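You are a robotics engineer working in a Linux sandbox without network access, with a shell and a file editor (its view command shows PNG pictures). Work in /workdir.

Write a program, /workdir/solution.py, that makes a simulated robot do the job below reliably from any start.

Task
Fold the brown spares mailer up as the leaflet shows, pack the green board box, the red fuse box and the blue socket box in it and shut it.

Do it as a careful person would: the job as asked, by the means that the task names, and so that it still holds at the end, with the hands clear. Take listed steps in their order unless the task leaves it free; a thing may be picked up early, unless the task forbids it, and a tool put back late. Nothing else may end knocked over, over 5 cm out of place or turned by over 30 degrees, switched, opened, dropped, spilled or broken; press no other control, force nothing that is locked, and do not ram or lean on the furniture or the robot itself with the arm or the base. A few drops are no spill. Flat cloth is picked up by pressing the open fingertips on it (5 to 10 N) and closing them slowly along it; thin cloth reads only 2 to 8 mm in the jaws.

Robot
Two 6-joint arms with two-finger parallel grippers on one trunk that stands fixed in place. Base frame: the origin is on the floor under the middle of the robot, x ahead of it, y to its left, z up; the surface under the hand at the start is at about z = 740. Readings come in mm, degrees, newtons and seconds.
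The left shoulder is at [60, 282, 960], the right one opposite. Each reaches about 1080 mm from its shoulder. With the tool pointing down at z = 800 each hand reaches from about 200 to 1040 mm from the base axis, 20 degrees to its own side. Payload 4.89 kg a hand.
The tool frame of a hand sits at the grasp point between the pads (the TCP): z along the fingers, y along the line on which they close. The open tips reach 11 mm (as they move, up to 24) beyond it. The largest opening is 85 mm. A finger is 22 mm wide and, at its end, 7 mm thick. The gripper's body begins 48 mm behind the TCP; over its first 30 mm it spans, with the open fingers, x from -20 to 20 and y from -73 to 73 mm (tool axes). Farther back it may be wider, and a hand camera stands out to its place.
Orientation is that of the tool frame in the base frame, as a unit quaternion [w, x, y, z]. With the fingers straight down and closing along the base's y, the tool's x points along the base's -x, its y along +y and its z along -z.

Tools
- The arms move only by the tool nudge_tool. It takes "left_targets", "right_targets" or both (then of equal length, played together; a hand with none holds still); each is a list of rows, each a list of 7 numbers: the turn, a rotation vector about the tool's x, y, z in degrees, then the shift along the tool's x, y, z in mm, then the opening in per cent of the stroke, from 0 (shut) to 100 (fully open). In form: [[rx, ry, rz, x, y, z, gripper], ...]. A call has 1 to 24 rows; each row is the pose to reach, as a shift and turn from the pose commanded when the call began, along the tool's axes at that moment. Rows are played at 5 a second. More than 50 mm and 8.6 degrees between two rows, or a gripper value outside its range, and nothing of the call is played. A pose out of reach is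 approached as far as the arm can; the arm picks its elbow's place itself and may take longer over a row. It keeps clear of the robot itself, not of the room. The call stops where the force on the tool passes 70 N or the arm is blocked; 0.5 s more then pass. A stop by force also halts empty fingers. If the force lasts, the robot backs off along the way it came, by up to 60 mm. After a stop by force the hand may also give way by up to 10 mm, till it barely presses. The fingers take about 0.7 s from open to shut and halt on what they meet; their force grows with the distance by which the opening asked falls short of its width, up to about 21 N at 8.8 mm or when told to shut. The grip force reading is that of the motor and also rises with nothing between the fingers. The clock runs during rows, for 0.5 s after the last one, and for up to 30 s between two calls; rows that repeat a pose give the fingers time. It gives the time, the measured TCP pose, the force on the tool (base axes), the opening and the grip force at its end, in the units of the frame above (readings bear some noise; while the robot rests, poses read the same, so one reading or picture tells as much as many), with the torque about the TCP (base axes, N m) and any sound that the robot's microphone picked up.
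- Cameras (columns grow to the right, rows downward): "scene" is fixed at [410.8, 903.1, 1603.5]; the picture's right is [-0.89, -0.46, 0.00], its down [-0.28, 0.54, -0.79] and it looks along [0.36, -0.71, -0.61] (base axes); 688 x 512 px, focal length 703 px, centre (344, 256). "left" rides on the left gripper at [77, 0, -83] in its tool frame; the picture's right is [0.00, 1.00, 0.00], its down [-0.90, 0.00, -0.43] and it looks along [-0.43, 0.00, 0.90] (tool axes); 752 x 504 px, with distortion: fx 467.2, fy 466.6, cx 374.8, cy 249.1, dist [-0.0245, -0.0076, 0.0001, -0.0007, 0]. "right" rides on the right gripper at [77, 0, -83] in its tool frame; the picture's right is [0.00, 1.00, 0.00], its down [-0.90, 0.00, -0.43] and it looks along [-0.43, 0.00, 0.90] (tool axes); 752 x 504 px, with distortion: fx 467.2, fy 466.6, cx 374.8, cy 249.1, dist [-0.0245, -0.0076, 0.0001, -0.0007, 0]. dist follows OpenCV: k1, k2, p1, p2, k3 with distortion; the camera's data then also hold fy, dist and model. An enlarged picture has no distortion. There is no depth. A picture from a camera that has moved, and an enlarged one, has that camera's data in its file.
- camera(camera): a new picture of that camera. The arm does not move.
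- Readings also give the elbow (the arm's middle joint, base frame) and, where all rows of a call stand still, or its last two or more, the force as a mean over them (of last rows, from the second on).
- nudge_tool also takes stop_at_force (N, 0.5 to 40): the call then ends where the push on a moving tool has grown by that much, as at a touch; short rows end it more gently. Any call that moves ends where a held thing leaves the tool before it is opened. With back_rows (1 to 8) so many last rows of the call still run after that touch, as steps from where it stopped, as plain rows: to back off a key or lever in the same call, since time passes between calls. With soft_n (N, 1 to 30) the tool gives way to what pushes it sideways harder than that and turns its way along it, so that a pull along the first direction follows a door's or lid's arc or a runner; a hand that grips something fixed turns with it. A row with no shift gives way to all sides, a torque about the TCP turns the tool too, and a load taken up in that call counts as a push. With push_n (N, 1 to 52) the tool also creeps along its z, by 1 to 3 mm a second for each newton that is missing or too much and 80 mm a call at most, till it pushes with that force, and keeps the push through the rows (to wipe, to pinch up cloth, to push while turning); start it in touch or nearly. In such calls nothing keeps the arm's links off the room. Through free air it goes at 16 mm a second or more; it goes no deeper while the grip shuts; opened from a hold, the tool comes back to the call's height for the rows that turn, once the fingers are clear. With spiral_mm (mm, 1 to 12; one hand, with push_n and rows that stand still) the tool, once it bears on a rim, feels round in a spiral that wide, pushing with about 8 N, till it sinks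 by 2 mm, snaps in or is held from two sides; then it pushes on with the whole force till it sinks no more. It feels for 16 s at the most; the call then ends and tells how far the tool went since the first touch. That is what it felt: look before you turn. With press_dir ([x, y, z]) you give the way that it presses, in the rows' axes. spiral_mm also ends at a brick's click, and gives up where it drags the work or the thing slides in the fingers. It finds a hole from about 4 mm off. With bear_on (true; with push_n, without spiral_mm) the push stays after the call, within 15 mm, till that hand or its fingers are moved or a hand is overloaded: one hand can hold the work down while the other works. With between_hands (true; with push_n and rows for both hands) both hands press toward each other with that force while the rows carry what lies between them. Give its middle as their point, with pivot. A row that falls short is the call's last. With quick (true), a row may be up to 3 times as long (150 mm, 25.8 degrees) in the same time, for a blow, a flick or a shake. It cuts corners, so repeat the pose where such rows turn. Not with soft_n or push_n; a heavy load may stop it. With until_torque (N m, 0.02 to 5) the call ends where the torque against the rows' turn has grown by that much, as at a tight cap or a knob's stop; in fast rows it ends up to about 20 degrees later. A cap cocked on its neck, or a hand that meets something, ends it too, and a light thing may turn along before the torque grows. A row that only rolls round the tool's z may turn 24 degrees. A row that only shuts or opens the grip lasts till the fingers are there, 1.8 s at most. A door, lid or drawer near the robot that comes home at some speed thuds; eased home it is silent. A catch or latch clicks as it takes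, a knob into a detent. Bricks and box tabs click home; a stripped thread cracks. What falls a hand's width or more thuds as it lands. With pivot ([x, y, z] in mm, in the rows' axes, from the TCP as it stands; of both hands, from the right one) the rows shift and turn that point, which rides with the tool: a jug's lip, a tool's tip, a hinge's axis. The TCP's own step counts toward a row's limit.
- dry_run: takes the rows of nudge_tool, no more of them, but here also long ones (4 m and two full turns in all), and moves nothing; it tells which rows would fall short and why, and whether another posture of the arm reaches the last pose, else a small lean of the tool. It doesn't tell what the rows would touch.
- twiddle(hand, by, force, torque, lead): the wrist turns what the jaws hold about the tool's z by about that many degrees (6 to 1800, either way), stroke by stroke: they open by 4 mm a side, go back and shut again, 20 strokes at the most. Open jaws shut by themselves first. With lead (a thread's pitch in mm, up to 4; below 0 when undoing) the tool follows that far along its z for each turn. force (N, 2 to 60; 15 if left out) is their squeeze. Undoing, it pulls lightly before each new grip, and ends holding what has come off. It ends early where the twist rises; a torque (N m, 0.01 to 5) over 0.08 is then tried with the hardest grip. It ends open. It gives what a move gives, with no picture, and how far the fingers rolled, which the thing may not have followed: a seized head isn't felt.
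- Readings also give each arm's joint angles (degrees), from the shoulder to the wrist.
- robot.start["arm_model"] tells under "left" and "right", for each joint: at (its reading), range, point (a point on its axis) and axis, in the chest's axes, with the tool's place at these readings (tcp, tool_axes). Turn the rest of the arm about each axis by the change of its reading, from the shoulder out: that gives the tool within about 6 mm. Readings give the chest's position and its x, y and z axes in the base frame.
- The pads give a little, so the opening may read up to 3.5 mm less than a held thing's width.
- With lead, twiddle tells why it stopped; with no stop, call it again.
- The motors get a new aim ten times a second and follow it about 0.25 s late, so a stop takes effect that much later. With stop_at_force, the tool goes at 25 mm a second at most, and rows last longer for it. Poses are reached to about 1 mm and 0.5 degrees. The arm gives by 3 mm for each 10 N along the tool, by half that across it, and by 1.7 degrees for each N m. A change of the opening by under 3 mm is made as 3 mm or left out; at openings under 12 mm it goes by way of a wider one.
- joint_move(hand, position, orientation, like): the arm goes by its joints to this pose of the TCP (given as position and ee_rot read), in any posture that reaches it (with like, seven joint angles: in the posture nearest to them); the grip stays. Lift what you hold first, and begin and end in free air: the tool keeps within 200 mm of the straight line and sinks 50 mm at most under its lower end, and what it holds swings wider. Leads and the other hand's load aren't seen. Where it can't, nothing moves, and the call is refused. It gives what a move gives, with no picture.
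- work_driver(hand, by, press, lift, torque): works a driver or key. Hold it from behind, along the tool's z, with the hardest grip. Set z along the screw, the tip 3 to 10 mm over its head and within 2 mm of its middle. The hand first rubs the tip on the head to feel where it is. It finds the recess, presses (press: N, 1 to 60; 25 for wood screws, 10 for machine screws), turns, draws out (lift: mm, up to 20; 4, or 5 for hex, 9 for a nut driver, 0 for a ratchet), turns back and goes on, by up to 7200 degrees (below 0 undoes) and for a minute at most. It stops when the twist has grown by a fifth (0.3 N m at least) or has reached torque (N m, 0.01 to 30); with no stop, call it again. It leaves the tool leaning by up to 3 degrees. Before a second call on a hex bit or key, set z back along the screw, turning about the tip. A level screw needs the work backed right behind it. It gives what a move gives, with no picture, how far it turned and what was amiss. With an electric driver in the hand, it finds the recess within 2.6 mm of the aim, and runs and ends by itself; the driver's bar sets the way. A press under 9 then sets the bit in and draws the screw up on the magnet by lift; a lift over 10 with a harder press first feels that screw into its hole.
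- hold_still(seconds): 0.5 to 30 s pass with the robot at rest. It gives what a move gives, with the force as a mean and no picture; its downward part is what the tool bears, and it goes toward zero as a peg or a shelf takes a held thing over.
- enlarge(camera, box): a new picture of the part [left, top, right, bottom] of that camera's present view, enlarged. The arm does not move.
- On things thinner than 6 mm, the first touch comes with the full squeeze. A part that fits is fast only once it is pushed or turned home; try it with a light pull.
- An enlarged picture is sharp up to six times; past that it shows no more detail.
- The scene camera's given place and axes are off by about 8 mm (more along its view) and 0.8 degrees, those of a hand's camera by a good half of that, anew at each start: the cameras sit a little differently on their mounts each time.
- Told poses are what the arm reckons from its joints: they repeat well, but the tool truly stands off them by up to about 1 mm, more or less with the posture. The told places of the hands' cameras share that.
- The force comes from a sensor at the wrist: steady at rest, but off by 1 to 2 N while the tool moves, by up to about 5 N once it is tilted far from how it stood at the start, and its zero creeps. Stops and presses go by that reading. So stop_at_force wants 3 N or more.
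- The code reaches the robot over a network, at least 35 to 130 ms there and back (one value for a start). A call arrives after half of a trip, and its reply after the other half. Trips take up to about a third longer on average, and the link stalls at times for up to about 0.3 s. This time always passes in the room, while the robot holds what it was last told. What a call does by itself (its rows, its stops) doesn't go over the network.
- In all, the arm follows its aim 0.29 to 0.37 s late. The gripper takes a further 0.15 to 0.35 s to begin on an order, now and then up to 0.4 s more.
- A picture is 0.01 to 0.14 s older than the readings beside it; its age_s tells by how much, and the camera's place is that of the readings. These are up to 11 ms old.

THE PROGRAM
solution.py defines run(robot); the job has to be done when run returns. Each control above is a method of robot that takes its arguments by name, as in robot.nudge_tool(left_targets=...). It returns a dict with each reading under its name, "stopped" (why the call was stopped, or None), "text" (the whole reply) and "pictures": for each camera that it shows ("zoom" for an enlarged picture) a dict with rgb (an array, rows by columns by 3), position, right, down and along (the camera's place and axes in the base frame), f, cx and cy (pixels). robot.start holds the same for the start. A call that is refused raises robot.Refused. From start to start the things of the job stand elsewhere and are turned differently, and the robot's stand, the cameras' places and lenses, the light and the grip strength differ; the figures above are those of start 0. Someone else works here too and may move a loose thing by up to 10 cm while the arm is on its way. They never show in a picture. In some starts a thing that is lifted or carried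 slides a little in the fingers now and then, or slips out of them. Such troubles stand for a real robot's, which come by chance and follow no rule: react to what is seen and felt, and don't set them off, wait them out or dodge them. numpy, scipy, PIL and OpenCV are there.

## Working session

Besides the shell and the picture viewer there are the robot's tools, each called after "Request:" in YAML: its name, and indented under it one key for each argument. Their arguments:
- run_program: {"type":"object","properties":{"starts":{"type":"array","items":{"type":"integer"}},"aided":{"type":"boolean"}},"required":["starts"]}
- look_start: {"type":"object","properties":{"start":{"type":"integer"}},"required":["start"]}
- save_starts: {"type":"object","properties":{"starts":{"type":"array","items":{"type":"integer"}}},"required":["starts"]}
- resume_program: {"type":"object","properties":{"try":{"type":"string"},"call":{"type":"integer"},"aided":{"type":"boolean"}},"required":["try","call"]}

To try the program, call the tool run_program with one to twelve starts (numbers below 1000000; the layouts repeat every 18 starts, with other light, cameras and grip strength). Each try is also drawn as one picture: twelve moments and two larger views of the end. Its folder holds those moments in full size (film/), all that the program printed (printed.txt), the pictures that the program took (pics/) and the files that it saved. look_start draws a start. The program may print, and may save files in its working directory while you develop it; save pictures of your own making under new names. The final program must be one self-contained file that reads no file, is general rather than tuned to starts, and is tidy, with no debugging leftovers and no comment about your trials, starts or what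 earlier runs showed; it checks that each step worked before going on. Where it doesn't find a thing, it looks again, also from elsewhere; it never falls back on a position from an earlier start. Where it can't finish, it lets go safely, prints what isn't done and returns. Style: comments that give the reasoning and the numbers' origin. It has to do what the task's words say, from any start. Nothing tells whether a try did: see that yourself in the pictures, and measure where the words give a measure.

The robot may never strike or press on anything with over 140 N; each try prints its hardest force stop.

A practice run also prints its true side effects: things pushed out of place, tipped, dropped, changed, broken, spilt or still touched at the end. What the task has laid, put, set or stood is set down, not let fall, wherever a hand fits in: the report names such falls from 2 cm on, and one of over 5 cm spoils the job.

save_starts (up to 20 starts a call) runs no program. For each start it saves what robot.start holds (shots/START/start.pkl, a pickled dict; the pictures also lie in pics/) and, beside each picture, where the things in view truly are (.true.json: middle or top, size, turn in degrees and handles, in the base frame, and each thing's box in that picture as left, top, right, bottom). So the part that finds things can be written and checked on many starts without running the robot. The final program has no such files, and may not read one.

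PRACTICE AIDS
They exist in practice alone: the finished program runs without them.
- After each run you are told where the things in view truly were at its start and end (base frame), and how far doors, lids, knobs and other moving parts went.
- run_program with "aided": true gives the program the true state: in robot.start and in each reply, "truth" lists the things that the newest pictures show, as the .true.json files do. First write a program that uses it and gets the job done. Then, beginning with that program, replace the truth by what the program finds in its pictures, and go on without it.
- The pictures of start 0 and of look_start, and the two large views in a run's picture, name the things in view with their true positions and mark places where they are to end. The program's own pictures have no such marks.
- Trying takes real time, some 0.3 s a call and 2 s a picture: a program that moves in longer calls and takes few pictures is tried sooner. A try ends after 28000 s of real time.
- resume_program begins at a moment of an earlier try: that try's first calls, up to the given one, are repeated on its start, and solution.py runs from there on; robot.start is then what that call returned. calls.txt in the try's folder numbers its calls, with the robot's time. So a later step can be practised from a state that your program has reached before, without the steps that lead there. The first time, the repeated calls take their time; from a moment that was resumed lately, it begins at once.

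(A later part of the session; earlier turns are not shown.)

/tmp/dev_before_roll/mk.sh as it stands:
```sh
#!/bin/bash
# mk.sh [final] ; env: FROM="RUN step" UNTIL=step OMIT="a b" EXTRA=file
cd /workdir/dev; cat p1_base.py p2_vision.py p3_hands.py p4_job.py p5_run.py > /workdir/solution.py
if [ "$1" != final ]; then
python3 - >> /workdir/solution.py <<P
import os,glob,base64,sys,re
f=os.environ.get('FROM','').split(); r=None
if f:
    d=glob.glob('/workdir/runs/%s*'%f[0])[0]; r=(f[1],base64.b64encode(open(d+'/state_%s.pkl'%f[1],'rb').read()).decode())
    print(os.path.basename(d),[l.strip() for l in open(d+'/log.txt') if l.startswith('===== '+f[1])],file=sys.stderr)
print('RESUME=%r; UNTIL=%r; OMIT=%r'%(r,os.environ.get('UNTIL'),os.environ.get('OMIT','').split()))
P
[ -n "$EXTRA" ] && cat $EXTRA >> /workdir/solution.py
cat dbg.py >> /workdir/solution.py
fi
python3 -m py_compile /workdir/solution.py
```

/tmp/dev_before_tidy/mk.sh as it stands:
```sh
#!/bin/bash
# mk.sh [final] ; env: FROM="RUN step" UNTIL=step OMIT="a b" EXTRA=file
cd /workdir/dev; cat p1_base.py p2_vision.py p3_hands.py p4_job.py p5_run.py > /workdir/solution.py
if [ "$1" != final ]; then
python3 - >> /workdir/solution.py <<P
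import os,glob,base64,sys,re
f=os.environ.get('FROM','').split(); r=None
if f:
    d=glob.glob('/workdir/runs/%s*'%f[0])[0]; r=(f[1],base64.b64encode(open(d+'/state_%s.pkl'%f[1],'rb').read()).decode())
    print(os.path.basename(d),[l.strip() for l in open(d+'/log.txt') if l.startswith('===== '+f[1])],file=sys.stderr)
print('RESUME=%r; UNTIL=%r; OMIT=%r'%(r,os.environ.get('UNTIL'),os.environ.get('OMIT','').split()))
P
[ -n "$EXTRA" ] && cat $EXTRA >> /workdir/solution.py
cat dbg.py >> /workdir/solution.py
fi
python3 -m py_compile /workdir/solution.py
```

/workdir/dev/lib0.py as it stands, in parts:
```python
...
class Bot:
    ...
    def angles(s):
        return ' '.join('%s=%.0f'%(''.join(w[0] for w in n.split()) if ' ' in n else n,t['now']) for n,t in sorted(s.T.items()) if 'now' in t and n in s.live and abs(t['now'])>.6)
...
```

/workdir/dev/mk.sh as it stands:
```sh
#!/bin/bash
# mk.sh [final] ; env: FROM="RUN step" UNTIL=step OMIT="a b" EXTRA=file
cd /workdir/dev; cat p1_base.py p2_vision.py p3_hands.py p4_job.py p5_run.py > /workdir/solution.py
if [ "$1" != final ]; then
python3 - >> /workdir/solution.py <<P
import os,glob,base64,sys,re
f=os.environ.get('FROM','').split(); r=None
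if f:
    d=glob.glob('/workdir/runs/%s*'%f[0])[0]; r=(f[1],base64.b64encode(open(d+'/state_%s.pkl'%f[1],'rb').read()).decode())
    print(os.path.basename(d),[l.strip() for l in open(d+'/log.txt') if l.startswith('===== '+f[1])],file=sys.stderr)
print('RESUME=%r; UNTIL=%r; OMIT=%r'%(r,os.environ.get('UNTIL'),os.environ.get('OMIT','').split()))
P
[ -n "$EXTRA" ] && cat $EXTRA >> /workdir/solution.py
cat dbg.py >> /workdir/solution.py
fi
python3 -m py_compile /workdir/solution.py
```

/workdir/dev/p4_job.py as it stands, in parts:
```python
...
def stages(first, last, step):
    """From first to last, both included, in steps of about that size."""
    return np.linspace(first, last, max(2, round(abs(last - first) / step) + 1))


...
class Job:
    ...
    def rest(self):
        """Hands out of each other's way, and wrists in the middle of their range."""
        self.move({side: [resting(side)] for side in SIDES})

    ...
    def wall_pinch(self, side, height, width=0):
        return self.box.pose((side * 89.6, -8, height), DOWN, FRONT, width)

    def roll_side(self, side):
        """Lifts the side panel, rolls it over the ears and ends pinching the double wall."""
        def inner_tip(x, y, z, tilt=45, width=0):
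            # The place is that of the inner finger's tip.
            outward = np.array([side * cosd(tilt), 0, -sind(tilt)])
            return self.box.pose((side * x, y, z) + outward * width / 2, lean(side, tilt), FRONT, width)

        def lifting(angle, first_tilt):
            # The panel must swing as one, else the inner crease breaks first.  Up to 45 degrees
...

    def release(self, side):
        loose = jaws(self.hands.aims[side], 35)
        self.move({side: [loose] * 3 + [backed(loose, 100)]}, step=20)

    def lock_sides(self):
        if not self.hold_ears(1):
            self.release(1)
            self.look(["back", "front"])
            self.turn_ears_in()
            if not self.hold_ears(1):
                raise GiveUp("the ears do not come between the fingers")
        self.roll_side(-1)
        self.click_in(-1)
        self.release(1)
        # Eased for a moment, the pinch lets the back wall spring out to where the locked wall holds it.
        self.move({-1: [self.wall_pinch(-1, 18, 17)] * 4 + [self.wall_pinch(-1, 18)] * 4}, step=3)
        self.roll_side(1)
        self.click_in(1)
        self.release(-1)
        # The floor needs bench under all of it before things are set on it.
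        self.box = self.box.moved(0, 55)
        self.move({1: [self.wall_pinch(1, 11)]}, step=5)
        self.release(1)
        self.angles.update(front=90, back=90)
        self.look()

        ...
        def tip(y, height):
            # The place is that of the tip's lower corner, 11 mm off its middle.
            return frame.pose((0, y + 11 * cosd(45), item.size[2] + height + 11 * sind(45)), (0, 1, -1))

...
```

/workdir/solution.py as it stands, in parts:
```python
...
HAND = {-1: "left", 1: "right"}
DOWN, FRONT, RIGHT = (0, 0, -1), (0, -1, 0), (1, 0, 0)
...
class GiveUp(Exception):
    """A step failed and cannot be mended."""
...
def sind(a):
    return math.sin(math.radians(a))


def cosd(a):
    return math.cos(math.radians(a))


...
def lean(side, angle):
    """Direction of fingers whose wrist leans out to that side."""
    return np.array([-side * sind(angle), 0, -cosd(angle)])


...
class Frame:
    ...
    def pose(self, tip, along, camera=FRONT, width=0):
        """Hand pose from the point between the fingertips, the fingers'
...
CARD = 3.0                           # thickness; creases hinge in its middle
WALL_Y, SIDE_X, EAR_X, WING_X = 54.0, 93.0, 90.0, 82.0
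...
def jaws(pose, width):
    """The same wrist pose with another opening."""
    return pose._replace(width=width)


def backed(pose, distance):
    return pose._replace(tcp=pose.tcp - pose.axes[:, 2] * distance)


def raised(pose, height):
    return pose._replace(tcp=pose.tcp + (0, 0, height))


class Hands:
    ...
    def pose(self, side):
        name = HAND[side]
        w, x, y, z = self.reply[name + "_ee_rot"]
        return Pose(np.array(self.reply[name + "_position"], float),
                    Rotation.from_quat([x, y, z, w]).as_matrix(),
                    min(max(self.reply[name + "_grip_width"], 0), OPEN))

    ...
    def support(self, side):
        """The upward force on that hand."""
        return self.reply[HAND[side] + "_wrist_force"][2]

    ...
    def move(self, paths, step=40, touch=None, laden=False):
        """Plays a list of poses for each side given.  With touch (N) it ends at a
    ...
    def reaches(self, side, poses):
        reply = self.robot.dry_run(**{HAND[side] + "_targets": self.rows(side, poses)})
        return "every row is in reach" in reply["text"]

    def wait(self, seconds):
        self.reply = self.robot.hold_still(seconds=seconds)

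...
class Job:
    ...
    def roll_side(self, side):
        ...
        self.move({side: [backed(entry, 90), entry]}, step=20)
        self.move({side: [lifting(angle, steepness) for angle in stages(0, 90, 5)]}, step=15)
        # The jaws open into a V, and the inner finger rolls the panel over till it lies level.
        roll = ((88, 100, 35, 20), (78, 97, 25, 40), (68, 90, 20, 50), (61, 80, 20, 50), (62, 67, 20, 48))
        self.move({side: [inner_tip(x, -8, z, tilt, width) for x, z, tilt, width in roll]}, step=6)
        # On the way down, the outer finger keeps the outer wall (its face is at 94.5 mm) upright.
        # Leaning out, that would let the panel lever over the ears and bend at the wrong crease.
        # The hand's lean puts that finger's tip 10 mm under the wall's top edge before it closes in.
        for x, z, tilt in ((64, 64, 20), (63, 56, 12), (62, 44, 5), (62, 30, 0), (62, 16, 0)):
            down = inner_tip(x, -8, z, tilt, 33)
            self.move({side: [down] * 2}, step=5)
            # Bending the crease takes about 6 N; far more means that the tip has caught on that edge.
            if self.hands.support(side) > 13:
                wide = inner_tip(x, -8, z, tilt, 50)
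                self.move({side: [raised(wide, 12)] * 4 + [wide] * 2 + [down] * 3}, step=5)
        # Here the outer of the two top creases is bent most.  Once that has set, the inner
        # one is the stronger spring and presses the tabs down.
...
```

```bash
cd /workdir; sed -n '/stow:/,/===== turn_wings/p' runs/077_start310/log.txt | grep -n -A14 "left the tool" | cut -c1-210 | head -30; FROM="077_start310 lock_sides" UNTIL=lock_sides dev/mk.sh; sed -i 's/for x, z, tilt in ((64, 64, 20), (63, 56, 12), /for x, z, tilt in ((62, 72, 12), (62, 62, 8), /' solution.py; grep -n "for x, z, tilt in" solution.py
```

```text
40:203 stow:1260 |r 238 95 31 F0 -1 0 w48.8 g0.0 | M -1 -0 1 y0.4 t0| B(267 167 7 y-15 t0)  STOP stopped in row 8 (right hand): the held thing left the tool; the comma
41-204 let_go:605 |r 236 74 172 F0 -1 -1 w64.8 g0.1 | M -1 -0 1 y0.4 t0|
42-205 look:727 |l -176 -37 303 F0 1 0 w85.2 g0.0|r 173 -34 303 F1 1 1 w85.2 g0.1 | M -1 -0 1 y0.4 t0|
43-SEE fit 0.94 at 702 -2 -90.4 err [-0.7 -0.4] 0.4  |  t0.2
44-208 rest:687 |l -401 -186 290 F0 1 0 w85.2 g0.0|r 399 -180 290 F0 0 0 w85.2 g0.0 | M -1 -0 1 y0.4 t0|
45-209 lies_inside:1272 |r 0 11 269 F0 0 0 w85.2 g0.0 | M -1 -0 1 y0.4 t0|
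46-211 lies_inside:1274 |r 399 -180 290 F0 0 0 w85.2 g0.0 | M -1 -0 1 y0.4 t0|
47-212 survey_views:690 |l -342 -6 330 F-1 1 -1 w85.2 g0.0|r 338 0 331 F1 0 0 w85.2 g0.1 | M -1 -0 1 y0.4 t0|
48-ITEM blue socket box 868 -270 73 ('err [0.  0.3 8. ] 1', 'tilt', 0, True)
49-215 grips:1091 DRY  every row is in reach
50-216 rest:687 |l -400 -185 290 F-1 0 0 w85.2 g0.0|r 399 -179 290 F1 0 0 w85.2 g0.0 | M -1 -0 1 y0.4 t0|
51-217 pick:1118 |r 259 142 122 F1 0 0 w85.2 g0.0 | M -1 -0 1 y0.4 t0|
52-ITEM blue socket box 867 -271 74 ('err [ 0.9 -1.   8. ] 0', 'tilt', 0, True)
53-219 pick:1124 |r 265 160 44 F0 0 0 w71.2 g0.0 | M -1 -0 1 y0.4 t0|
54-220 pick:1125 |r 268 168 10 F0 0 0 w71.2 g0.0 | M -1 -0 1 y0.4 t0|
1004:        for x, z, tilt in ((62, 72, 12), (62, 62, 8), (62, 44, 5), (62, 30, 0), (62, 16, 0)):077_start310 ['===== lock_sides after call 104']
```

Request:
resume_program:
  try: "077_start310"
  call: 104
  aided: true

```text
start 310: the program ran to its end; ended at 373 s after 45 calls; force stops 0; side effects: none; picture: runs/078_start310/film.png
truly, at the start (base frame, mm): brown spares mailer middle [728.0, -108.0, 741.0], turned -91.0 degrees; green board box middle [811.0, 345.0, 748.0], turned -120.0 degrees; brown spares mailer inside top [732.0, -108.0, 743.0], turned -91.0 degrees; red fuse box middle [915.0, -387.0, 748.0], turned 154.0 degrees; blue socket box middle [957.0, -276.0, 748.0], turned -110.0 degrees; brown spares mailer right inner wall middle [725.0, -299.0, 741.0], turned to 0.0 degrees (shut 90.0, open 0.0); brown spares mailer right wall top middle [726.0, -266.0, 741.0], turned to 0.0 degrees (shut 90.0, open 0.0); brown spares mailer right outer wall middle [726.0, -232.0, 741.0], turned to -0.0 degrees (shut 90.0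, open 0.0); brown spares mailer right front ear middle [643.0, -220.0, 741.0], turned to -0.0 degrees (shut 90.0, open 0.0); brown spares mailer right back ear middle [809.0, -223.0, 741.0], turned to 0.0 degrees (shut 90.0, open 0.0); brown spares mailer right lid wing middle [894.0, -215.0, 741.0], turned to 0.0 degrees (shut 90.0, open 0.0); brown spares mailer front wall middle [644.0, -107.0, 741.0], turned to -0.0 degrees (shut 90.0, open 0.0); brown spares mailer back wall middle [813.0, -109.0, 741.0], turned to -0.0 degrees (shut 90.0, open 0.0); brown spares mailer left front ear middle [646.0, 7.0, 741.0], turned to -0.0 degrees (shut 90.0, open 0.0); brown spares mailer left inner wall middle [731.0, 83.0, 741.0], turned to 0.0 degrees (shut 90.0, open 0.0); brown spares mailer left wall top middle [730.0, 50.0, 741.0], turned to 0.0 degrees (shut 90.0, open 0.0)
truly, at the end (base frame, mm): brown spares mailer middle [703.0, -2.0, 741.0], turned -90.0 degrees; green board box middle [811.0, 345.0, 748.0], turned -120.0 degrees; brown spares mailer inside top [707.0, -2.0, 743.0], turned -90.0 degrees; red fuse box middle [915.0, -387.0, 748.0], turned 154.0 degrees; blue socket box middle [957.0, -276.0, 748.0], turned -110.0 degrees; brown spares mailer right lid wing middle [758.0, -107.0, 855.0], turned to 0.0 degrees (shut 90.0, open 0.0); brown spares mailer tuck flap middle [759.0, -2.0, 934.0], turned to 1.3 degrees (shut 90.0, open 0.0); brown spares mailer left lid wing middle [759.0, 102.0, 855.0], turned to 0.0 degrees (shut 90.0, open 0.0); brown spares mailer right wall top middle [703.0, -93.0, 803.0], turned to 80.6 degrees (shut 90.0, open 0.0); brown spares mailer left wall top middle [703.0, 88.0, 803.0], turned to 81.9 degrees (shut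 90.0, open 0.0); brown spares mailer lid middle [758.0, -2.0, 855.0], turned to 0.3 degrees (shut 90.0, open 0.0); brown spares mailer right outer wall middle [703.0, -96.0, 772.0], turned to 89.6 degrees (shut 90.0, open 0.0); brown spares mailer right front ear middle [672.0, -92.0, 771.0], turned to 89.5 degrees (shut 90.0, open 0.0); brown spares mailer right inner wall middle [703.0, -89.0, 774.0], turned to 98.6 degrees (shut 90.0, open 0.0); brown spares mailer left outer wall middle [703.0, 91.0, 772.0], turned to 89.6 degrees (shut 90.0, open 0.0); brown spares mailer left front ear middle [672.0, 88.0, 771.0], turned to 89.5 degrees (shut 90.0, open 0.0)
truly, parts that move: brown spares mailer right inner wall turns from 90 (shut) to 0 (open) degrees: 0 at the start, 0 to 109 on the way, 98.6 at the end; brown spares mailer right wall top turns from 90 (shut) to 0 (open) degrees: 0 at the start, -0.5 to 99.3 on the way, 80.6 at the end; brown spares mailer right outer wall turns from 90 (shut) to 0 (open) degrees: -0 at the start, -0 to 90.2 on the way, 89.6 at the end; brown spares mailer right front ear turns from 90 (shut) to 0 (open) degrees: -0 at the start, -0 to 152.6 on the way, 89.5 at the end; brown spares mailer right back ear turns from 90 (shut) to 0 (open) degrees: 0 at the start, -5.2 to 140.3 on the way, 89.5 at the end; brown spares mailer right lid wing turns from 90 (shut) to 0 (open) degrees: 0 at the start, 0 to 0 on the way, 0 at the end; brown spares mailer front wall turns from 90 (shut) to 0 (open) degrees: -0 at the start, -0.2 to 132.1 on the way, 89.1 at the end; brown spares mailer back wall turns from 90 (shut) to 0 (open) degrees: -0 at the start, -0.3 to 89.4 on the way, 89.1 at the end
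The mailer is folded, packed and shut.
```

```bash
cd /workdir; grep -h "roll_side\|click_in" runs/078_start310/log.txt | cut -c1-190
```

```text
113 roll_side:995 |l -273 -47 85 F1 3 0 w0.0 g19.7|r 90 6 13 F-1 -3 7 w3.2 g19.1 | M -1 1 1 y0.2 t0|
114 roll_side:996 |l -210 -46 -38 F0 2 0 w0.0 g19.1|r 90 6 13 F-3 -2 7 w3.2 g18.8 | M -1 1 2 y0.2 t0|
115 roll_side:997 |l -101 -8 101 F-1 2 0 w0.0 g19.0|r 90 7 13 F-2 -2 6 w3.2 g19.4 | M -0 4 2 y-0.8 t0|lbe=89 liw=6 low=84 lwt=7 rbe=90
116 roll_side:1000 |l -84 -7 60 F0 2 3 w47.2 g0.6|r 90 7 13 F-2 -1 6 w2.8 g19.5 | M -0 3 1 y0.2 t0|liw=12 low=87 lwt=75
117 roll_side:1006 |l -78 -7 70 F-1 0 1 w34.0 g0.1|r 90 7 12 F-1 -1 5 w2.8 g19.4 | M -0 3 1 y0.2 t0|lfe=90 liw=6 low=90 lwt=68
118 roll_side:1006 |l -79 -8 60 F-1 1 2 w33.2 g0.0|r 90 7 12 F-1 -1 5 w2.8 g19.4 | M -0 3 1 y0.2 t0|lwt=84
119 roll_side:1006 |l -79 -7 44 F0 1 4 w33.2 g0.4|r 90 7 12 F-1 -1 5 w2.8 g19.5 | M -0 3 1 y0.2 t0|liw=23 lwt=100
120 roll_side:1006 |l -79 -7 32 F0 1 3 w33.2 g0.9|r 90 7 12 F-1 -1 5 w2.8 g19.4 | M -0 3 1 y0.2 t0|liw=41
121 roll_side:1006 |l -78 -7 16 F0 1 2 w33.6 g0.1|r 90 7 12 F-1 -2 6 w2.8 g18.7 | M -0 3 1 y0.2 t0|liw=52
122 roll_side:1013 |l -78 -7 17 F0 1 1 w33.6 g1.4|r 90 7 12 F-1 -2 6 w2.8 g18.9 | M -0 3 1 y0.2 t0|
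123 roll_side:1016 |l -83 -7 16 F3 1 0 w25.6 g1.0|r 90 7 12 F-2 -1 5 w2.8 g19.2 | M -1 3 1 y0.2 t0|liw=62
124 roll_side:1016 |l -87 -7 19 F3 1 0 w22.0 g11.7|r 89 7 12 F-3 -1 6 w3.2 g19.4 | M -3 3 2 y0.2 t1|liw=76 lwt=89
125 click_in:1023 |l -91 -7 22 F-2 0 -2 w9.2 g18.9|r 90 7 12 F0 0 6 w3.2 g19.6 | M -1 3 3 y0.2 t1|liw=109 lwt=71
126 click_in:1024 |l -90 -6 14 F-3 1 8 w9.2 g18.9|r 90 7 12 F-1 -1 4 w2.8 g18.4 | M -0 3 2 y0.2 t0|liw=99 lwt=81 heard: click, click
130 roll_side:995 |r 273 -47 85 F2 2 2 w0.0 g19.3 | M -0 3 2 y0.2 t0|
131 roll_side:996 |r 210 -47 -38 F1 2 2 w0.0 g19.8 | M -0 3 2 y0.2 t0|
132 roll_side:997 |r 101 -8 101 F3 2 2 w0.0 g19.3 | M -0 3 2 y0.2 t0|rbe=89 riw=6 row=83 rwt=6
133 roll_side:1000 |r 85 -8 60 F1 2 3 w48.4 g0.9 | M -0 3 2 y0.2 t0|riw=12 row=88 rwt=74
134 roll_side:1006 |r 79 -8 70 F2 0 1 w33.2 g0.0 | M -0 3 2 y0.2 t0|riw=7 row=90 rwt=67
135 roll_side:1006 |r 79 -8 61 F1 0 2 w33.6 g0.5 | M -0 3 2 y0.2 t0|rwt=84
136 roll_side:1006 |r 79 -8 44 F0 0 3 w33.6 g0.7 | M -0 3 2 y0.2 t0|riw=24 rwt=99
137 roll_side:1006 |r 79 -9 31 F0 0 2 w33.6 g0.5 | M -0 3 2 y0.2 t0|riw=42
138 roll_side:1006 |r 79 -8 17 F0 0 1 w33.6 g0.0 | M -0 3 2 y0.2 t0|riw=52
139 roll_side:1013 |l -90 -7 18 F1 1 0 w9.2 g24.1|r 79 -8 17 F0 0 0 w33.6 g1.1 | M -0 3 2 y0.2 t0|
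140 roll_side:1016 |r 83 -8 16 F-2 0 0 w25.6 g2.5 | M 1 3 2 y0.2 t0|riw=61
141 roll_side:1016 |r 87 -8 18 F-2 0 0 w20.0 g7.8 | M 1 3 2 y0.2 t0|riw=84 rwt=83
142 click_in:1023 |r 90 -8 21 F1 0 -2 w9.2 g19.3 | M 1 3 3 y0.2 t1|riw=109 rwt=71
143 click_in:1024 |r 90 -7 14 F3 1 5 w9.2 g19.4 | M -0 3 2 y0.2 t0|riw=100 rwt=81 heard: click, click
```

```bash
cd /workdir; FROM="077_start310 lock_sides" UNTIL=lock_sides dev/mk.sh; sed -i 's/for x, z, tilt in ((64, 64, 20), (63, 56, 12), /for x, z, tilt in ((56, 80, 5), (57, 66, 5), (58, 55, 5), /' solution.py; grep -n "for x, z, tilt in" solution.py
```

```text
1004:        for x, z, tilt in ((56, 80, 5), (57, 66, 5), (58, 55, 5), (62, 44, 5), (62, 30, 0), (62, 16, 0)):077_start310 ['===== lock_sides after call 104']
```

Request:
resume_program:
  try: "077_start310"
  call: 104
  aided: true

```text
start 310: the program ran to its end; ended at 526 s after 81 calls; force stops 0; side effects: none; picture: runs/079_start310/film.png
truly, at the start (base frame, mm): brown spares mailer middle [728.0, -108.0, 741.0], turned -91.0 degrees; green board box middle [811.0, 345.0, 748.0], turned -120.0 degrees; brown spares mailer inside top [732.0, -108.0, 743.0], turned -91.0 degrees; red fuse box middle [915.0, -387.0, 748.0], turned 154.0 degrees; blue socket box middle [957.0, -276.0, 748.0], turned -110.0 degrees; brown spares mailer right inner wall middle [725.0, -299.0, 741.0], turned to 0.0 degrees (shut 90.0, open 0.0); brown spares mailer right wall top middle [726.0, -266.0, 741.0], turned to 0.0 degrees (shut 90.0, open 0.0); brown spares mailer right outer wall middle [726.0, -232.0, 741.0], turned to -0.0 degrees (shut 90.0, open 0.0); brown spares mailer right front ear middle [643.0, -220.0, 741.0], turned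 to -0.0 degrees (shut 90.0, open 0.0); brown spares mailer right back ear middle [809.0, -223.0, 741.0], turned to 0.0 degrees (shut 90.0, open 0.0); brown spares mailer right lid wing middle [894.0, -215.0, 741.0], turned to 0.0 degrees (shut 90.0, open 0.0); brown spares mailer front wall middle [644.0, -107.0, 741.0], turned to -0.0 degrees (shut 90.0, open 0.0); brown spares mailer back wall middle [813.0, -109.0, 741.0], turned to -0.0 degrees (shut 90.0, open 0.0); brown spares mailer left front ear middle [646.0, 7.0, 741.0], turned to -0.0 degrees (shut 90.0, open 0.0); brown spares mailer left inner wall middle [731.0, 83.0, 741.0], turned to 0.0 degrees (shut 90.0, open 0.0); brown spares mailer left wall top middle [730.0, 50.0, 741.0], turned to 0.0 degrees (shut 90.0, open 0.0)
truly, at the end (base frame, mm): brown spares mailer middle [649.0, -12.0, 741.0], turned -90.0 degrees; green board box middle [811.0, 345.0, 748.0], turned -120.0 degrees; brown spares mailer inside top [653.0, -12.0, 743.0], turned -90.0 degrees; red fuse box middle [915.0, -387.0, 748.0], turned 154.0 degrees; blue socket box middle [957.0, -276.0, 748.0], turned -110.0 degrees; brown spares mailer left lid wing middle [705.0, 92.0, 855.0], turned to 0.0 degrees (shut 90.0, open 0.0); brown spares mailer right lid wing middle [705.0, -116.0, 855.0], turned to 0.0 degrees (shut 90.0, open 0.0); brown spares mailer tuck flap middle [706.0, -12.0, 934.0], turned to 1.3 degrees (shut 90.0, open 0.0); brown spares mailer right inner wall middle [649.0, -117.0, 813.0], turned to 34.7 degrees (shut 90.0, open 0.0); brown spares mailer left wall top middle [649.0, 78.0, 803.0], turned to 81.5 degrees (shut 90.0, open 0.0); brown spares mailer lid middle [705.0, -12.0, 855.0], turned to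 0.3 degrees (shut 90.0, open 0.0); brown spares mailer right wall top middle [649.0, -142.0, 793.0], turned to 58.0 degrees (shut 90.0, open 0.0); brown spares mailer left inner wall middle [649.0, 74.0, 774.0], turned to 97.7 degrees (shut 90.0, open 0.0); brown spares mailer left outer wall middle [649.0, 82.0, 772.0], turned to 89.6 degrees (shut 90.0, open 0.0); brown spares mailer left front ear middle [618.0, 78.0, 771.0], turned to 89.5 degrees (shut 90.0, open 0.0); brown spares mailer right front ear middle [618.0, -103.0, 771.0], turned to 88.3 degrees (shut 90.0, open 0.0)
truly, parts that move: brown spares mailer right inner wall turns from 90 (shut) to 0 (open) degrees: 0 at the start, 0 to 60.7 on the way, 34.7 at the end; brown spares mailer right wall top turns from 90 (shut) to 0 (open) degrees: 0 at the start, -0.3 to 99.3 on the way, 58 at the end; brown spares mailer right outer wall turns from 90 (shut) to 0 (open) degrees: -0 at the start, -0 to 90.4 on the way, 88.9 at the end; brown spares mailer right front ear turns from 90 (shut) to 0 (open) degrees: -0 at the start, -0 to 90.7 on the way, 88.3 at the end; brown spares mailer right back ear turns from 90 (shut) to 0 (open) degrees: 0 at the start, 0 to 90.7 on the way, 89.4 at the end; brown spares mailer right lid wing turns from 90 (shut) to 0 (open) degrees: 0 at the start, 0 to 0 on the way, 0 at the end; brown spares mailer front wall turns from 90 (shut) to 0 (open) degrees: -0 at the start, -0 to 88.7 on the way, 88.7 at the end; brown spares mailer back wall turns from 90 (shut) to 0 (open) degrees: -0 at the start, -0 to 89.7 on the way, 88.6 at the end
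Stopped: the right wall's tabs do not click into their slots.  Not done: locking the side walls, packing the boxes, turning the wings in, shutting the lid
```

```bash
cd /workdir; grep -h "roll_side\|click_in" runs/079_start310/log.txt | cut -c1-190
```

```text
113 roll_side:995 |l -274 -47 85 F1 3 0 w0.0 g18.8|r 90 6 13 F-2 -3 7 w3.2 g18.7 | M -1 1 1 y0.2 t0|
114 roll_side:996 |l -210 -46 -38 F0 3 0 w0.0 g19.8|r 90 6 13 F-3 -3 7 w3.2 g19.0 | M -1 1 2 y0.2 t0|
115 roll_side:997 |l -100 -8 101 F-1 2 0 w0.0 g19.5|r 90 7 13 F-1 -1 6 w3.2 g19.2 | M -0 4 2 y-0.8 t0|lbe=89 liw=6 low=84 lwt=6 rbe=90
116 roll_side:1000 |l -84 -8 60 F0 2 3 w47.2 g0.7|r 90 7 13 F-2 -1 6 w2.8 g19.7 | M -0 3 1 y-0.8 t0|liw=12 low=87 lwt=76
117 roll_side:1006 |l -73 -8 80 F-1 1 1 w33.6 g0.1|r 90 7 12 F-2 -1 6 w2.8 g19.0 | M -0 3 1 y0.2 t0|lfe=90 liw=5 low=90 lwt=62
118 roll_side:1006 |l -74 -7 66 F0 1 3 w34.0 g0.2|r 90 7 12 F-2 -1 6 w2.8 g19.5 | M -0 3 1 y0.2 t0|liw=8 low=86 lwt=80
119 roll_side:1006 |l -77 -7 60 F-8 -2 15 w35.6 g4.9|r 91 7 12 F-1 0 5 w3.2 g19.4 | M -0 3 1 y0.2 t0|liw=3 low=90 lwt=91
120 roll_side:1010 |l -76 -7 54 F-5 0 1 w34.4 g3.3|r 91 7 12 F0 -2 6 w3.2 g18.9 | M 1 3 2 y0.2 t0|liw=8 lwt=95
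121 roll_side:1006 |l -78 -7 45 F1 1 3 w33.2 g1.0 | M 1 3 2 y0.2 t0|liw=22 lwt=99 STOP stopped in row 4 (left hand): the held thing left the tool; the comman
122 roll_side:1006 |l -79 -8 43 F1 3 4 w33.2 g1.5|r 90 7 12 F-1 -3 8 w3.2 g20.1 | M 1 3 1 y0.2 t0|liw=25
123 roll_side:1006 |l -79 -8 30 F1 2 2 w33.2 g0.5|r 90 7 12 F-1 -3 6 w3.2 g19.1 | M 1 3 1 y0.2 t0|liw=44
124 roll_side:1006 |l -79 -8 16 F1 1 2 w33.2 g0.2|r 90 7 12 F-1 -3 6 w3.2 g19.2 | M 1 3 1 y0.2 t0|bw=89 liw=53
125 roll_side:1013 |l -79 -8 16 F0 1 1 w33.2 g1.4|r 90 7 12 F-1 -3 6 w3.2 g19.0 | M -0 3 1 y0.2 t0|
126 roll_side:1016 |l -83 -8 16 F3 1 0 w25.6 g1.1|r 90 7 12 F-2 -2 6 w2.8 g19.5 | M -0 3 2 y0.2 t0|liw=62
127 roll_side:1016 |l -87 -8 18 F3 1 0 w22.0 g11.9|r 89 7 12 F-3 -1 5 w3.2 g19.0 | M -3 3 3 y0.2 t1|liw=77 lwt=88
128 click_in:1023 |l -91 -8 21 F-1 2 -2 w9.2 g15.7|r 90 7 12 F0 -2 6 w3.2 g18.8 | M -1 3 3 y0.2 t1|liw=109 lwt=71
129 click_in:1024 |l -91 -7 11 F-3 2 4 w9.2 g15.5|r 90 7 11 F0 -1 6 w2.8 g18.4 | M -0 3 1 y0.2 t0|fw=89 liw=100 lwt=81 heard: click, click
133 roll_side:995 |r 273 -47 84 F2 2 2 w0.0 g18.7 | M -0 2 2 y0.2 t0|
134 roll_side:996 |r 209 -47 -39 F2 2 2 w0.0 g19.3 | M -0 2 2 y0.2 t0|
135 roll_side:997 |r 100 -8 100 F2 1 1 w0.0 g19.6 | M -0 3 2 y0.2 t0|rbe=89 riw=6 row=84 rwt=6
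136 roll_side:1000 |r 84 -8 59 F1 0 3 w48.0 g0.8 | M -0 2 2 y0.2 t0|riw=12 row=87 rwt=76
137 roll_side:1006 |r 73 -8 79 F1 -1 1 w32.8 g0.1 | M -0 2 2 y0.2 t0|riw=5 row=90 rwt=63
138 roll_side:1006 |r 73 -7 66 F1 0 4 w33.2 g0.4 | M -0 3 2 y0.2 t0|row=86 rwt=82
139 roll_side:1006 |r 76 -7 57 F5 1 8 w35.6 g2.8 | M -1 3 2 y0.2 t0|riw=2 row=90 rwt=98
140 roll_side:1006 |r 79 -7 48 F3 -1 11 w38.0 g2.7 | M -1 3 1 y0.2 t0|riw=22
141 roll_side:1006 |r 78 -7 34 F1 1 7 w40.0 g1.6 | M -0 3 2 y0.2 t0|riw=45
142 roll_side:1006 |r 76 -7 23 F-3 0 13 w47.2 g1.8 | M -0 3 2 y0.2 t0|riw=50
143 roll_side:1013 |l -89 -8 17 F3 2 0 w9.6 g23.6|r 76 -7 23 F-2 0 10 w51.2 g2.2 | M 1 2 2 y0.2 t0|
144 roll_side:1016 |l -89 -8 18 F4 1 1 w9.6 g23.5|r 80 -8 23 F-7 -1 11 w46.8 g0.8 | M 1 2 2 y0.2 t0|riw=54
145 roll_side:1016 |l -89 -8 17 F5 2 0 w9.2 g24.0|r 84 -7 24 F-7 0 7 w46.8 g0.3 | M 1 3 2 y0.2 t0|riw=58
146 click_in:1023 |l -89 -8 17 F5 2 0 w9.2 g24.1|r 87 -8 26 F-5 -1 6 w46.4 g0.9 | M 2 3 2 y0.2 t0|
147 click_in:1024 |r 88 -7 20 F-2 0 10 w60.4 g2.6 | M 1 3 2 y0.2 t0|
148 click_in:1027 |r 89 -8 24 F0 0 3 w58.4 g1.6 | M -0 3 2 y0.2 t0|
149 click_in:1023 |r 89 -8 27 F-1 0 4 w57.6 g1.2 | M -0 3 2 y0.2 t0|riw=55
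150 click_in:1024 |r 89 -8 17 F0 1 4 w59.6 g2.5 | M -0 3 2 y0.2 t0|riw=60
151 click_in:1027 |r 89 -8 24 F1 0 3 w58.4 g2.2 | M -0 3 2 y0.2 t0|riw=57
152 click_in:1023 |r 89 -8 27 F1 -1 3 w58.0 g1.9 | M -0 3 2 y0.2 t0|riw=54
153 click_in:1024 |r 88 -8 18 F-4 1 3 w62.4 g0.3 | M 1 3 2 y0.2 t0|riw=57
154 click_in:1027 |r 88 -8 25 F-1 -1 4 w62.0 g1.3 | M 1 3 2 y0.2 t0|riw=54
155 click_in:1023 |r 90 -8 27 F1 -1 4 w56.4 g2.3 | M -0 3 2 y0.2 t0|riw=56
156 click_in:1024 |r 89 -8 17 F1 1 4 w58.8 g2.8 | M -0 3 2 y0.2 t0|riw=61
157 click_in:1027 |r 89 -8 23 F1 0 3 w56.8 g3.4 | M -0 3 2 y0.2 t0|riw=58
158 click_in:1023 |r 89 -8 27 F1 0 3 w56.4 g3.0 | M -0 3 2 y0.2 t0|riw=56
159 click_in:1024 |r 88 -8 17 F-4 0 5 w62.4 g0.6 | M 1 3 2 y0.2 t0|riw=58
160 click_in:1027 |r 88 -8 25 F-1 0 4 w62.0 g1.6 | M 1 3 2 y0.2 t0|riw=54
161 click_in:1023 |r 89 -8 27 F3 -2 4 w55.2 g2.9 | M -0 3 2 y0.2 t0|riw=57
162 click_in:1024 |r 88 -8 17 F-2 2 4 w62.0 g1.1 | M 1 3 2 y0.2 t0|
163 click_in:1027 |r 88 -8 25 F-1 -1 3 w61.2 g1.5 | M 1 3 2 y0.2 t0|riw=55
164 click_in:1023 |r 89 -8 27 F0 0 3 w59.2 g2.3 | M 1 3 2 y0.2 t0|
165 click_in:1024 |r 88 -8 17 F-1 1 4 w60.4 g2.0 | M 1 3 2 y0.2 t0|riw=60
166 click_in:1027 |r 89 -8 24 F-1 0 4 w59.6 g1.2 | M -0 3 2 y0.2 t0|riw=57
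167 click_in:1023 |r 89 -8 27 F-1 -1 4 w59.2 g1.7 | M -0 3 2 y0.2 t0|riw=55
168 click_in:1024 |r 89 -8 17 F0 1 4 w60.4 g1.6 | M -0 3 2 y0.2 t0|riw=60
169 click_in:1027 |r 89 -8 24 F-1 0 3 w59.6 g1.2 | M -0 3 2 y0.2 t0|riw=57
170 click_in:1023 |r 89 -8 27 F0 -1 4 w59.2 g1.1 | M -0 3 2 y0.2 t0|riw=55
171 click_in:1024 |r 89 -8 17 F-1 1 3 w60.4 g1.7 | M -0 3 2 y0.2 t0|riw=60
172 click_in:1027 |r 89 -8 24 F0 -1 3 w59.6 g1.4 | M -0 3 2 y0.2 t0|riw=57
173 click_in:1023 |r 89 -8 28 F0 -1 4 w59.2 g1.2 | M -0 3 2 y0.2 t0|riw=55
174 click_in:1024 |r 89 -8 17 F-2 1 4 w60.4 g1.9 | M -0 3 2 y0.2 t0|riw=60
175 click_in:1027 |r 89 -8 24 F0 -1 3 w59.6 g1.4 | M -0 3 2 y0.2 t0|riw=57
176 click_in:1023 |r 89 -7 28 F-1 -1 3 w59.2 g1.2 | M -0 3 2 y0.2 t0|riw=55
177 click_in:1024 |r 89 -8 17 F-1 1 4 w60.4 g2.1 | M -0 3 2 y0.2 t0|riw=60
178 click_in:1027 |r 89 -8 25 F1 1 4 w59.6 g2.5 | M -0 3 2 y0.2 t0|riw=56
179 click_in:1023 |r 88 -8 28 F1 0 4 w59.2 g2.3 | M -0 3 2 y0.2 t0|riw=54
180 click_in:1024 |r 88 -8 17 F-1 1 4 w60.4 g1.6 | M -0 3 2 y0.2 t0|riw=60
181 click_in:1027 |r 89 -8 24 F1 0 3 w59.6 g2.9 | M -0 3 2 y0.2 t0|riw=56
```

```bash
cd /workdir; ls runs/079_start310 runs/079_start310/pics runs/079_start310/film | head -60; tail -8 runs/079_start310/log.txt | cut -c1-200
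```

```text
runs/079_start310:
calls.txt
film
film.png
log.txt
pics
pics.pkl
printed.txt
solution.py
state_lock_sides.pkl

runs/079_start310/film:
00_255s.png
01_269s.png
02_286s.png
03_328s.png
04_347s.png
05_366s.png
06_391s.png
07_416s.png
08_442s.png
09_493s.png
10_519s.png
11_526s.png

runs/079_start310/pics:
135_right.json
135_right.png
224_scene.json
224_scene.png
225_zoom.json
225_zoom.png
178 click_in:1027 |r 89 -8 25 F1 1 4 w59.6 g2.5 | M -0 3 2 y0.2 t0|riw=56
179 click_in:1023 |r 88 -8 28 F1 0 4 w59.2 g2.3 | M -0 3 2 y0.2 t0|riw=54
180 click_in:1024 |r 88 -8 17 F-1 1 4 w60.4 g1.6 | M -0 3 2 y0.2 t0|riw=60
181 click_in:1027 |r 89 -8 24 F1 0 3 w59.6 g2.9 | M -0 3 2 y0.2 t0|riw=56
FAILED lock_sides GiveUp("the right wall's tabs do not click into their slots")
184 let_go:605 |l -91 -8 157 F-1 1 -1 w25.2 g0.0 | M -0 3 1 y0.2 t0|
185 let_go:605 |r 89 -7 169 F1 0 0 w75.6 g0.2 | M 9 3 1 y0.2 t0|liw=98 riw=35 rwt=58
END 185
```

View /workdir/runs/079_start310/film.png

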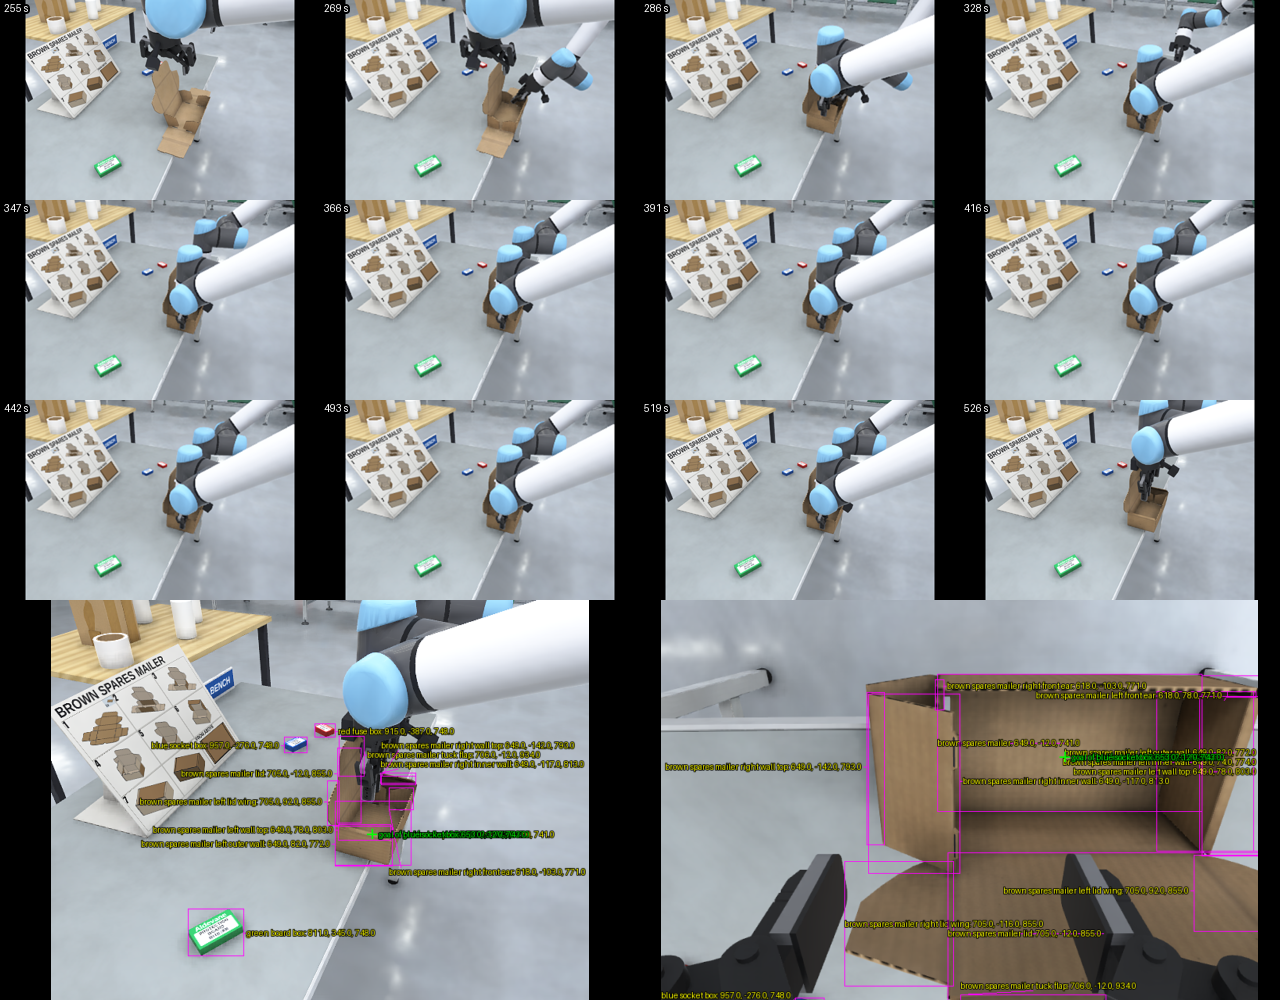

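```bash
cd /workdir; cat dev/ed.py; cp dev/p4_job.py dev/p4_job.bak3; cat > /tmp/e.py <<'E'
exec(open('/workdir/dev/ed.py').read())
s=open('/workdir/dev/p4_job.py').read()
a=s.index('    def roll_side(self, side):'); b=s.index('    def release(self, side):')
new='''    def inner_tip(self, side, x, z, tilt, width=0, y=-8):
        """Jaws that lean out to their side, placed by the inner finger's tip."""
        outward = np.array([side * cosd(tilt), 0, -sind(tilt)])
        return self.box.pose((side * x, y, z) + outward * width / 2, lean(side, tilt), FRONT, width)

    def lift_side(self, side):
        """Lifts the side panel and rolls it over the ears till it lies level between the jaws."""
        def lifting(angle, first_tilt):
            # The panel must swing as one, else the inner crease breaks first.  Up to 45 degrees
            # its end (129 mm out) rides on the finger's back, 30 mm behind the tip and 13 mm
            # off its middle; then the tip pushes, 99 mm out.
            tilt = np.interp(angle, (0, 20), (first_tilt, 45))
            if angle <= 45:
                radius, gap, shift = 129, CARD / 2, 30 * lean(1, tilt) + 13 * lean(1, tilt - 90)
            else:
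                radius, gap, shift = 99, CARD / 2 + np.interp(angle, (45, 70), (13, 6)), np.zeros(3)
            return self.inner_tip(side, shift[0] + SIDE_X + radius * cosd(angle) + gap * sind(angle),
                                  shift[2] + CARD / 2 + radius * sind(angle) - gap * cosd(angle),
                                  tilt, y=np.interp(angle, (30, 80), (-47, -8)))

        def has_room(tilt):
            poses = [backed(lifting(0, tilt), 90)] + [lifting(angle, tilt) for angle in (0, 10, 20)]
            return self.hands.reaches(side, [raised(pose, -15) for pose in poses])

        # The finger enters under the corner that overhangs the bench; more steeply
        # where the wrist would else meet the robot's body.
        steepness = next(filter(has_room, (45, 36)), 30)
        entry = raised(lifting(0, steepness), -8)
        self.move({side: [raised(backed(entry, 90), 60)]})
        self.move({side: [backed(entry, 90), entry]}, step=20)
        self.move({side: [lifting(angle, steepness) for angle in stages(0, 90, 5)]}, step=15)
        # The jaws open into a V, and the inner finger does the rolling.
        roll = ((88, 100, 35, 20), (78, 97, 25, 40), (68, 90, 20, 50), (61, 80, 20, 50), (62, 67, 20, 48))
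        self.move({side: [self.inner_tip(side, *place) for place in roll]}, step=6)

    def gather_side(self, side):
        """Lets a side panel spring half open and takes it between the jaws anew: the outer
        finger stands the outer wall up while the inner one passes over the rest."""
        loose = jaws(self.hands.aims[side], 62)
        outside = self.inner_tip(side, 145, 100, 45, 70)
        self.move({side: [loose] * 4 + [backed(loose, 110)]}, step=8)
        self.move({side: [backed(outside, 70), outside]})
        roll = ((54, 95, 45, 70), (58, 80, 30, 56), (62, 67, 20, 48))
        self.move({side: [self.inner_tip(side, *place) for place in roll]}, step=6)

    def roll_down(self, side):
        """Presses the inner wall down into the mailer.  False if a fingertip catches on the card."""
        # The outer finger keeps the outer wall (its face is at 94.5 mm) upright.  Leaning out,
        # that would let the panel lever over the ears and bend at the wrong crease.  The hand's
        # lean puts that finger's tip 10 mm under the wall's top edge before it closes in.
        for x, z, tilt in ((64, 64, 20), (63, 56, 12), (62, 44, 5), (62, 30, 0), (62, 16, 0)):
            self.move({side: [self.inner_tip(side, x, z, tilt, 33)] * 2}, step=5)
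            # Bending the crease takes about 6 N; a tip that has caught bears more or is prised open.
            if self.hands.support(side) > 13 or self.hands.pose(side).width > 37:
                return False
        # Here the outer of the two top creases is bent most.  Once that has set, the inner
        # one is the stronger spring and presses the tabs down.
        self.hands.wait(10)
        for x, z, width in ((71, 16, 25), (79, 18, 17)):
            self.move({side: [self.inner_tip(side, x, z, 0, width)] * 2}, step=5)
        return True

    def click_in(self, side):
        """Drawing the shut pinch down the double wall drives its two tabs into their slots.
        Where the ears hold the inner wall back by friction, each new grip gains a little."""
        for _ in range(12):
            self.move({side: [self.wall_pinch(side, 22)] * 4}, step=2)
            self.move({side: [self.wall_pinch(side, 2), self.wall_pinch(side, 11)]}, step=2)
            if self.hands.heard.count("click") >= 2:
                return True
            self.move({side: [self.wall_pinch(side, 11, 25)] * 3 + [self.wall_pinch(side, 18, 17)]}, step=3)
        return False

    def lock_side(self, side):
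        """Ends with that hand pinching the locked double wall."""
        self.hands.heard = ""
        for take in (self.lift_side, self.gather_side, self.gather_side):
            take(side)
            if self.roll_down(side) and self.click_in(side):
                self.angles.update({("outer", side): 90, ("top", side): 81, ("inner", side): 99})
                return
        raise GiveUp(f"the {HAND[side]} wall's tabs do not click into their slots")

'''
s=s[:a]+new+s[b:]
s=s.replace('''        self.roll_side(-1)
        self.click_in(-1)
''','''        self.lock_side(-1)
''').replace('''        self.roll_side(1)
        self.click_in(1)
''','''        self.lock_side(1)
''')
open('/workdir/dev/p4_job.py','w').write(s)
E
python3 /tmp/e.py
cat > dev/x_jam.py <<'E'
# provoke a caught fingertip at the first roll of each side
_rd = Job.roll_down
_seen = set()
def _bad(self, side):
    if side in _seen: return _rd(self, side)
    _seen.add(side)
    for x, z, tilt in ((56, 80, 5), (57, 66, 5), (58, 55, 5), (62, 44, 5), (62, 30, 0), (62, 16, 0)):
        self.move({side: [self.inner_tip(side, x, z, tilt, 33)] * 2}, step=5)
        if self.hands.support(side) > 13 or self.hands.pose(side).width > 37: return False
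    self.hands.wait(10)
    return False
Job.roll_down = _bad
E
FROM="077_start310 lock_sides" UNTIL=lock_sides EXTRA=x_jam.py dev/mk.sh; grep -c _bad solution.py
```

```text
def sub(f,pairs):
    f='/workdir/dev/'+f; s=open(f).read()
    for a,b in pairs:
        assert s.count(a)==1,(s.count(a),a)
        s=s.replace(a,b)
    open(f,'w').write(s)
def span_(f,a,b,new):
    f='/workdir/dev/'+f; s=open(f).read(); i=s.index(a); j=s.index(b,i); open(f,'w').write(s[:i]+new+s[j:])
2077_start310 ['===== lock_sides after call 104']
```

Request:
resume_program:
  try: "077_start310"
  call: 104
  aided: true

```text
start 310: the program ran to its end; ended at 415 s after 59 calls; force stops 0; side effects: none; picture: runs/080_start310/film.png
truly, at the start (base frame, mm): brown spares mailer middle [728.0, -108.0, 741.0], turned -91.0 degrees; green board box middle [811.0, 345.0, 748.0], turned -120.0 degrees; brown spares mailer inside top [732.0, -108.0, 743.0], turned -91.0 degrees; red fuse box middle [915.0, -387.0, 748.0], turned 154.0 degrees; blue socket box middle [957.0, -276.0, 748.0], turned -110.0 degrees; brown spares mailer right inner wall middle [725.0, -299.0, 741.0], turned to 0.0 degrees (shut 90.0, open 0.0); brown spares mailer right wall top middle [726.0, -266.0, 741.0], turned to 0.0 degrees (shut 90.0, open 0.0); brown spares mailer right outer wall middle [726.0, -232.0, 741.0], turned to -0.0 degrees (shut 90.0, open 0.0); brown spares mailer right front ear middle [643.0, -220.0, 741.0], turned to -0.0 degrees (shut 90.0, open 0.0); brown spares mailer right back ear middle [809.0, -223.0, 741.0], turned to 0.0 degrees (shut 90.0, open 0.0); brown spares mailer right lid wing middle [894.0, -215.0, 741.0], turned to 0.0 degrees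 (shut 90.0, open 0.0); brown spares mailer front wall middle [644.0, -107.0, 741.0], turned to -0.0 degrees (shut 90.0, open 0.0); brown spares mailer back wall middle [813.0, -109.0, 741.0], turned to -0.0 degrees (shut 90.0, open 0.0); brown spares mailer left front ear middle [646.0, 7.0, 741.0], turned to -0.0 degrees (shut 90.0, open 0.0); brown spares mailer left inner wall middle [731.0, 83.0, 741.0], turned to 0.0 degrees (shut 90.0, open 0.0); brown spares mailer left wall top middle [730.0, 50.0, 741.0], turned to 0.0 degrees (shut 90.0, open 0.0)
truly, at the end (base frame, mm): brown spares mailer middle [705.0, -1.0, 741.0], turned -90.0 degrees; green board box middle [811.0, 345.0, 748.0], turned -120.0 degrees; brown spares mailer inside top [709.0, -1.0, 743.0], turned -90.0 degrees; red fuse box middle [915.0, -387.0, 748.0], turned 154.0 degrees; blue socket box middle [957.0, -276.0, 748.0], turned -110.0 degrees; brown spares mailer right lid wing middle [761.0, -105.0, 855.0], turned to 0.0 degrees (shut 90.0, open 0.0); brown spares mailer left lid wing middle [761.0, 103.0, 855.0], turned to 0.0 degrees (shut 90.0, open 0.0); brown spares mailer tuck flap middle [761.0, -1.0, 934.0], turned to 1.3 degrees (shut 90.0, open 0.0); brown spares mailer right wall top middle [705.0, -91.0, 803.0], turned to 80.5 degrees (shut 90.0, open 0.0); brown spares mailer left wall top middle [705.0, 89.0, 803.0], turned to 81.1 degrees (shut 90.0, open 0.0); brown spares mailer lid middle [761.0, -1.0, 855.0], turned to 0.3 degrees (shut 90.0, open 0.0); brown spares mailer right front ear middle [674.0, -91.0, 771.0], turned to 89.5 degrees (shut 90.0, open 0.0); brown spares mailer right outer wall middle [705.0, -94.0, 772.0], turned to 89.6 degrees (shut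 90.0, open 0.0); brown spares mailer right inner wall middle [705.0, -87.0, 774.0], turned to 98.7 degrees (shut 90.0, open 0.0); brown spares mailer left front ear middle [674.0, 89.0, 771.0], turned to 89.5 degrees (shut 90.0, open 0.0); brown spares mailer left outer wall middle [705.0, 93.0, 772.0], turned to 89.6 degrees (shut 90.0, open 0.0)
truly, parts that move: brown spares mailer right inner wall turns from 90 (shut) to 0 (open) degrees: 0 at the start, 0 to 109.2 on the way, 98.7 at the end; brown spares mailer right wall top turns from 90 (shut) to 0 (open) degrees: 0 at the start, -0.3 to 99.8 on the way, 80.5 at the end; brown spares mailer right outer wall turns from 90 (shut) to 0 (open) degrees: -0 at the start, -0 to 90.5 on the way, 89.6 at the end; brown spares mailer right front ear turns from 90 (shut) to 0 (open) degrees: -0 at the start, -0 to 90.2 on the way, 89.5 at the end; brown spares mailer right back ear turns from 90 (shut) to 0 (open) degrees: 0 at the start, 0 to 90.2 on the way, 89.5 at the end; brown spares mailer right lid wing turns from 90 (shut) to 0 (open) degrees: 0 at the start, 0 to 0 on the way, 0 at the end; brown spares mailer front wall turns from 90 (shut) to 0 (open) degrees: -0 at the start, -0 to 89.1 on the way, 89.1 at the end; brown spares mailer back wall turns from 90 (shut) to 0 (open) degrees: -0 at the start, -0 to 89.8 on the way, 89 at the end
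The mailer is folded, packed and shut.
```

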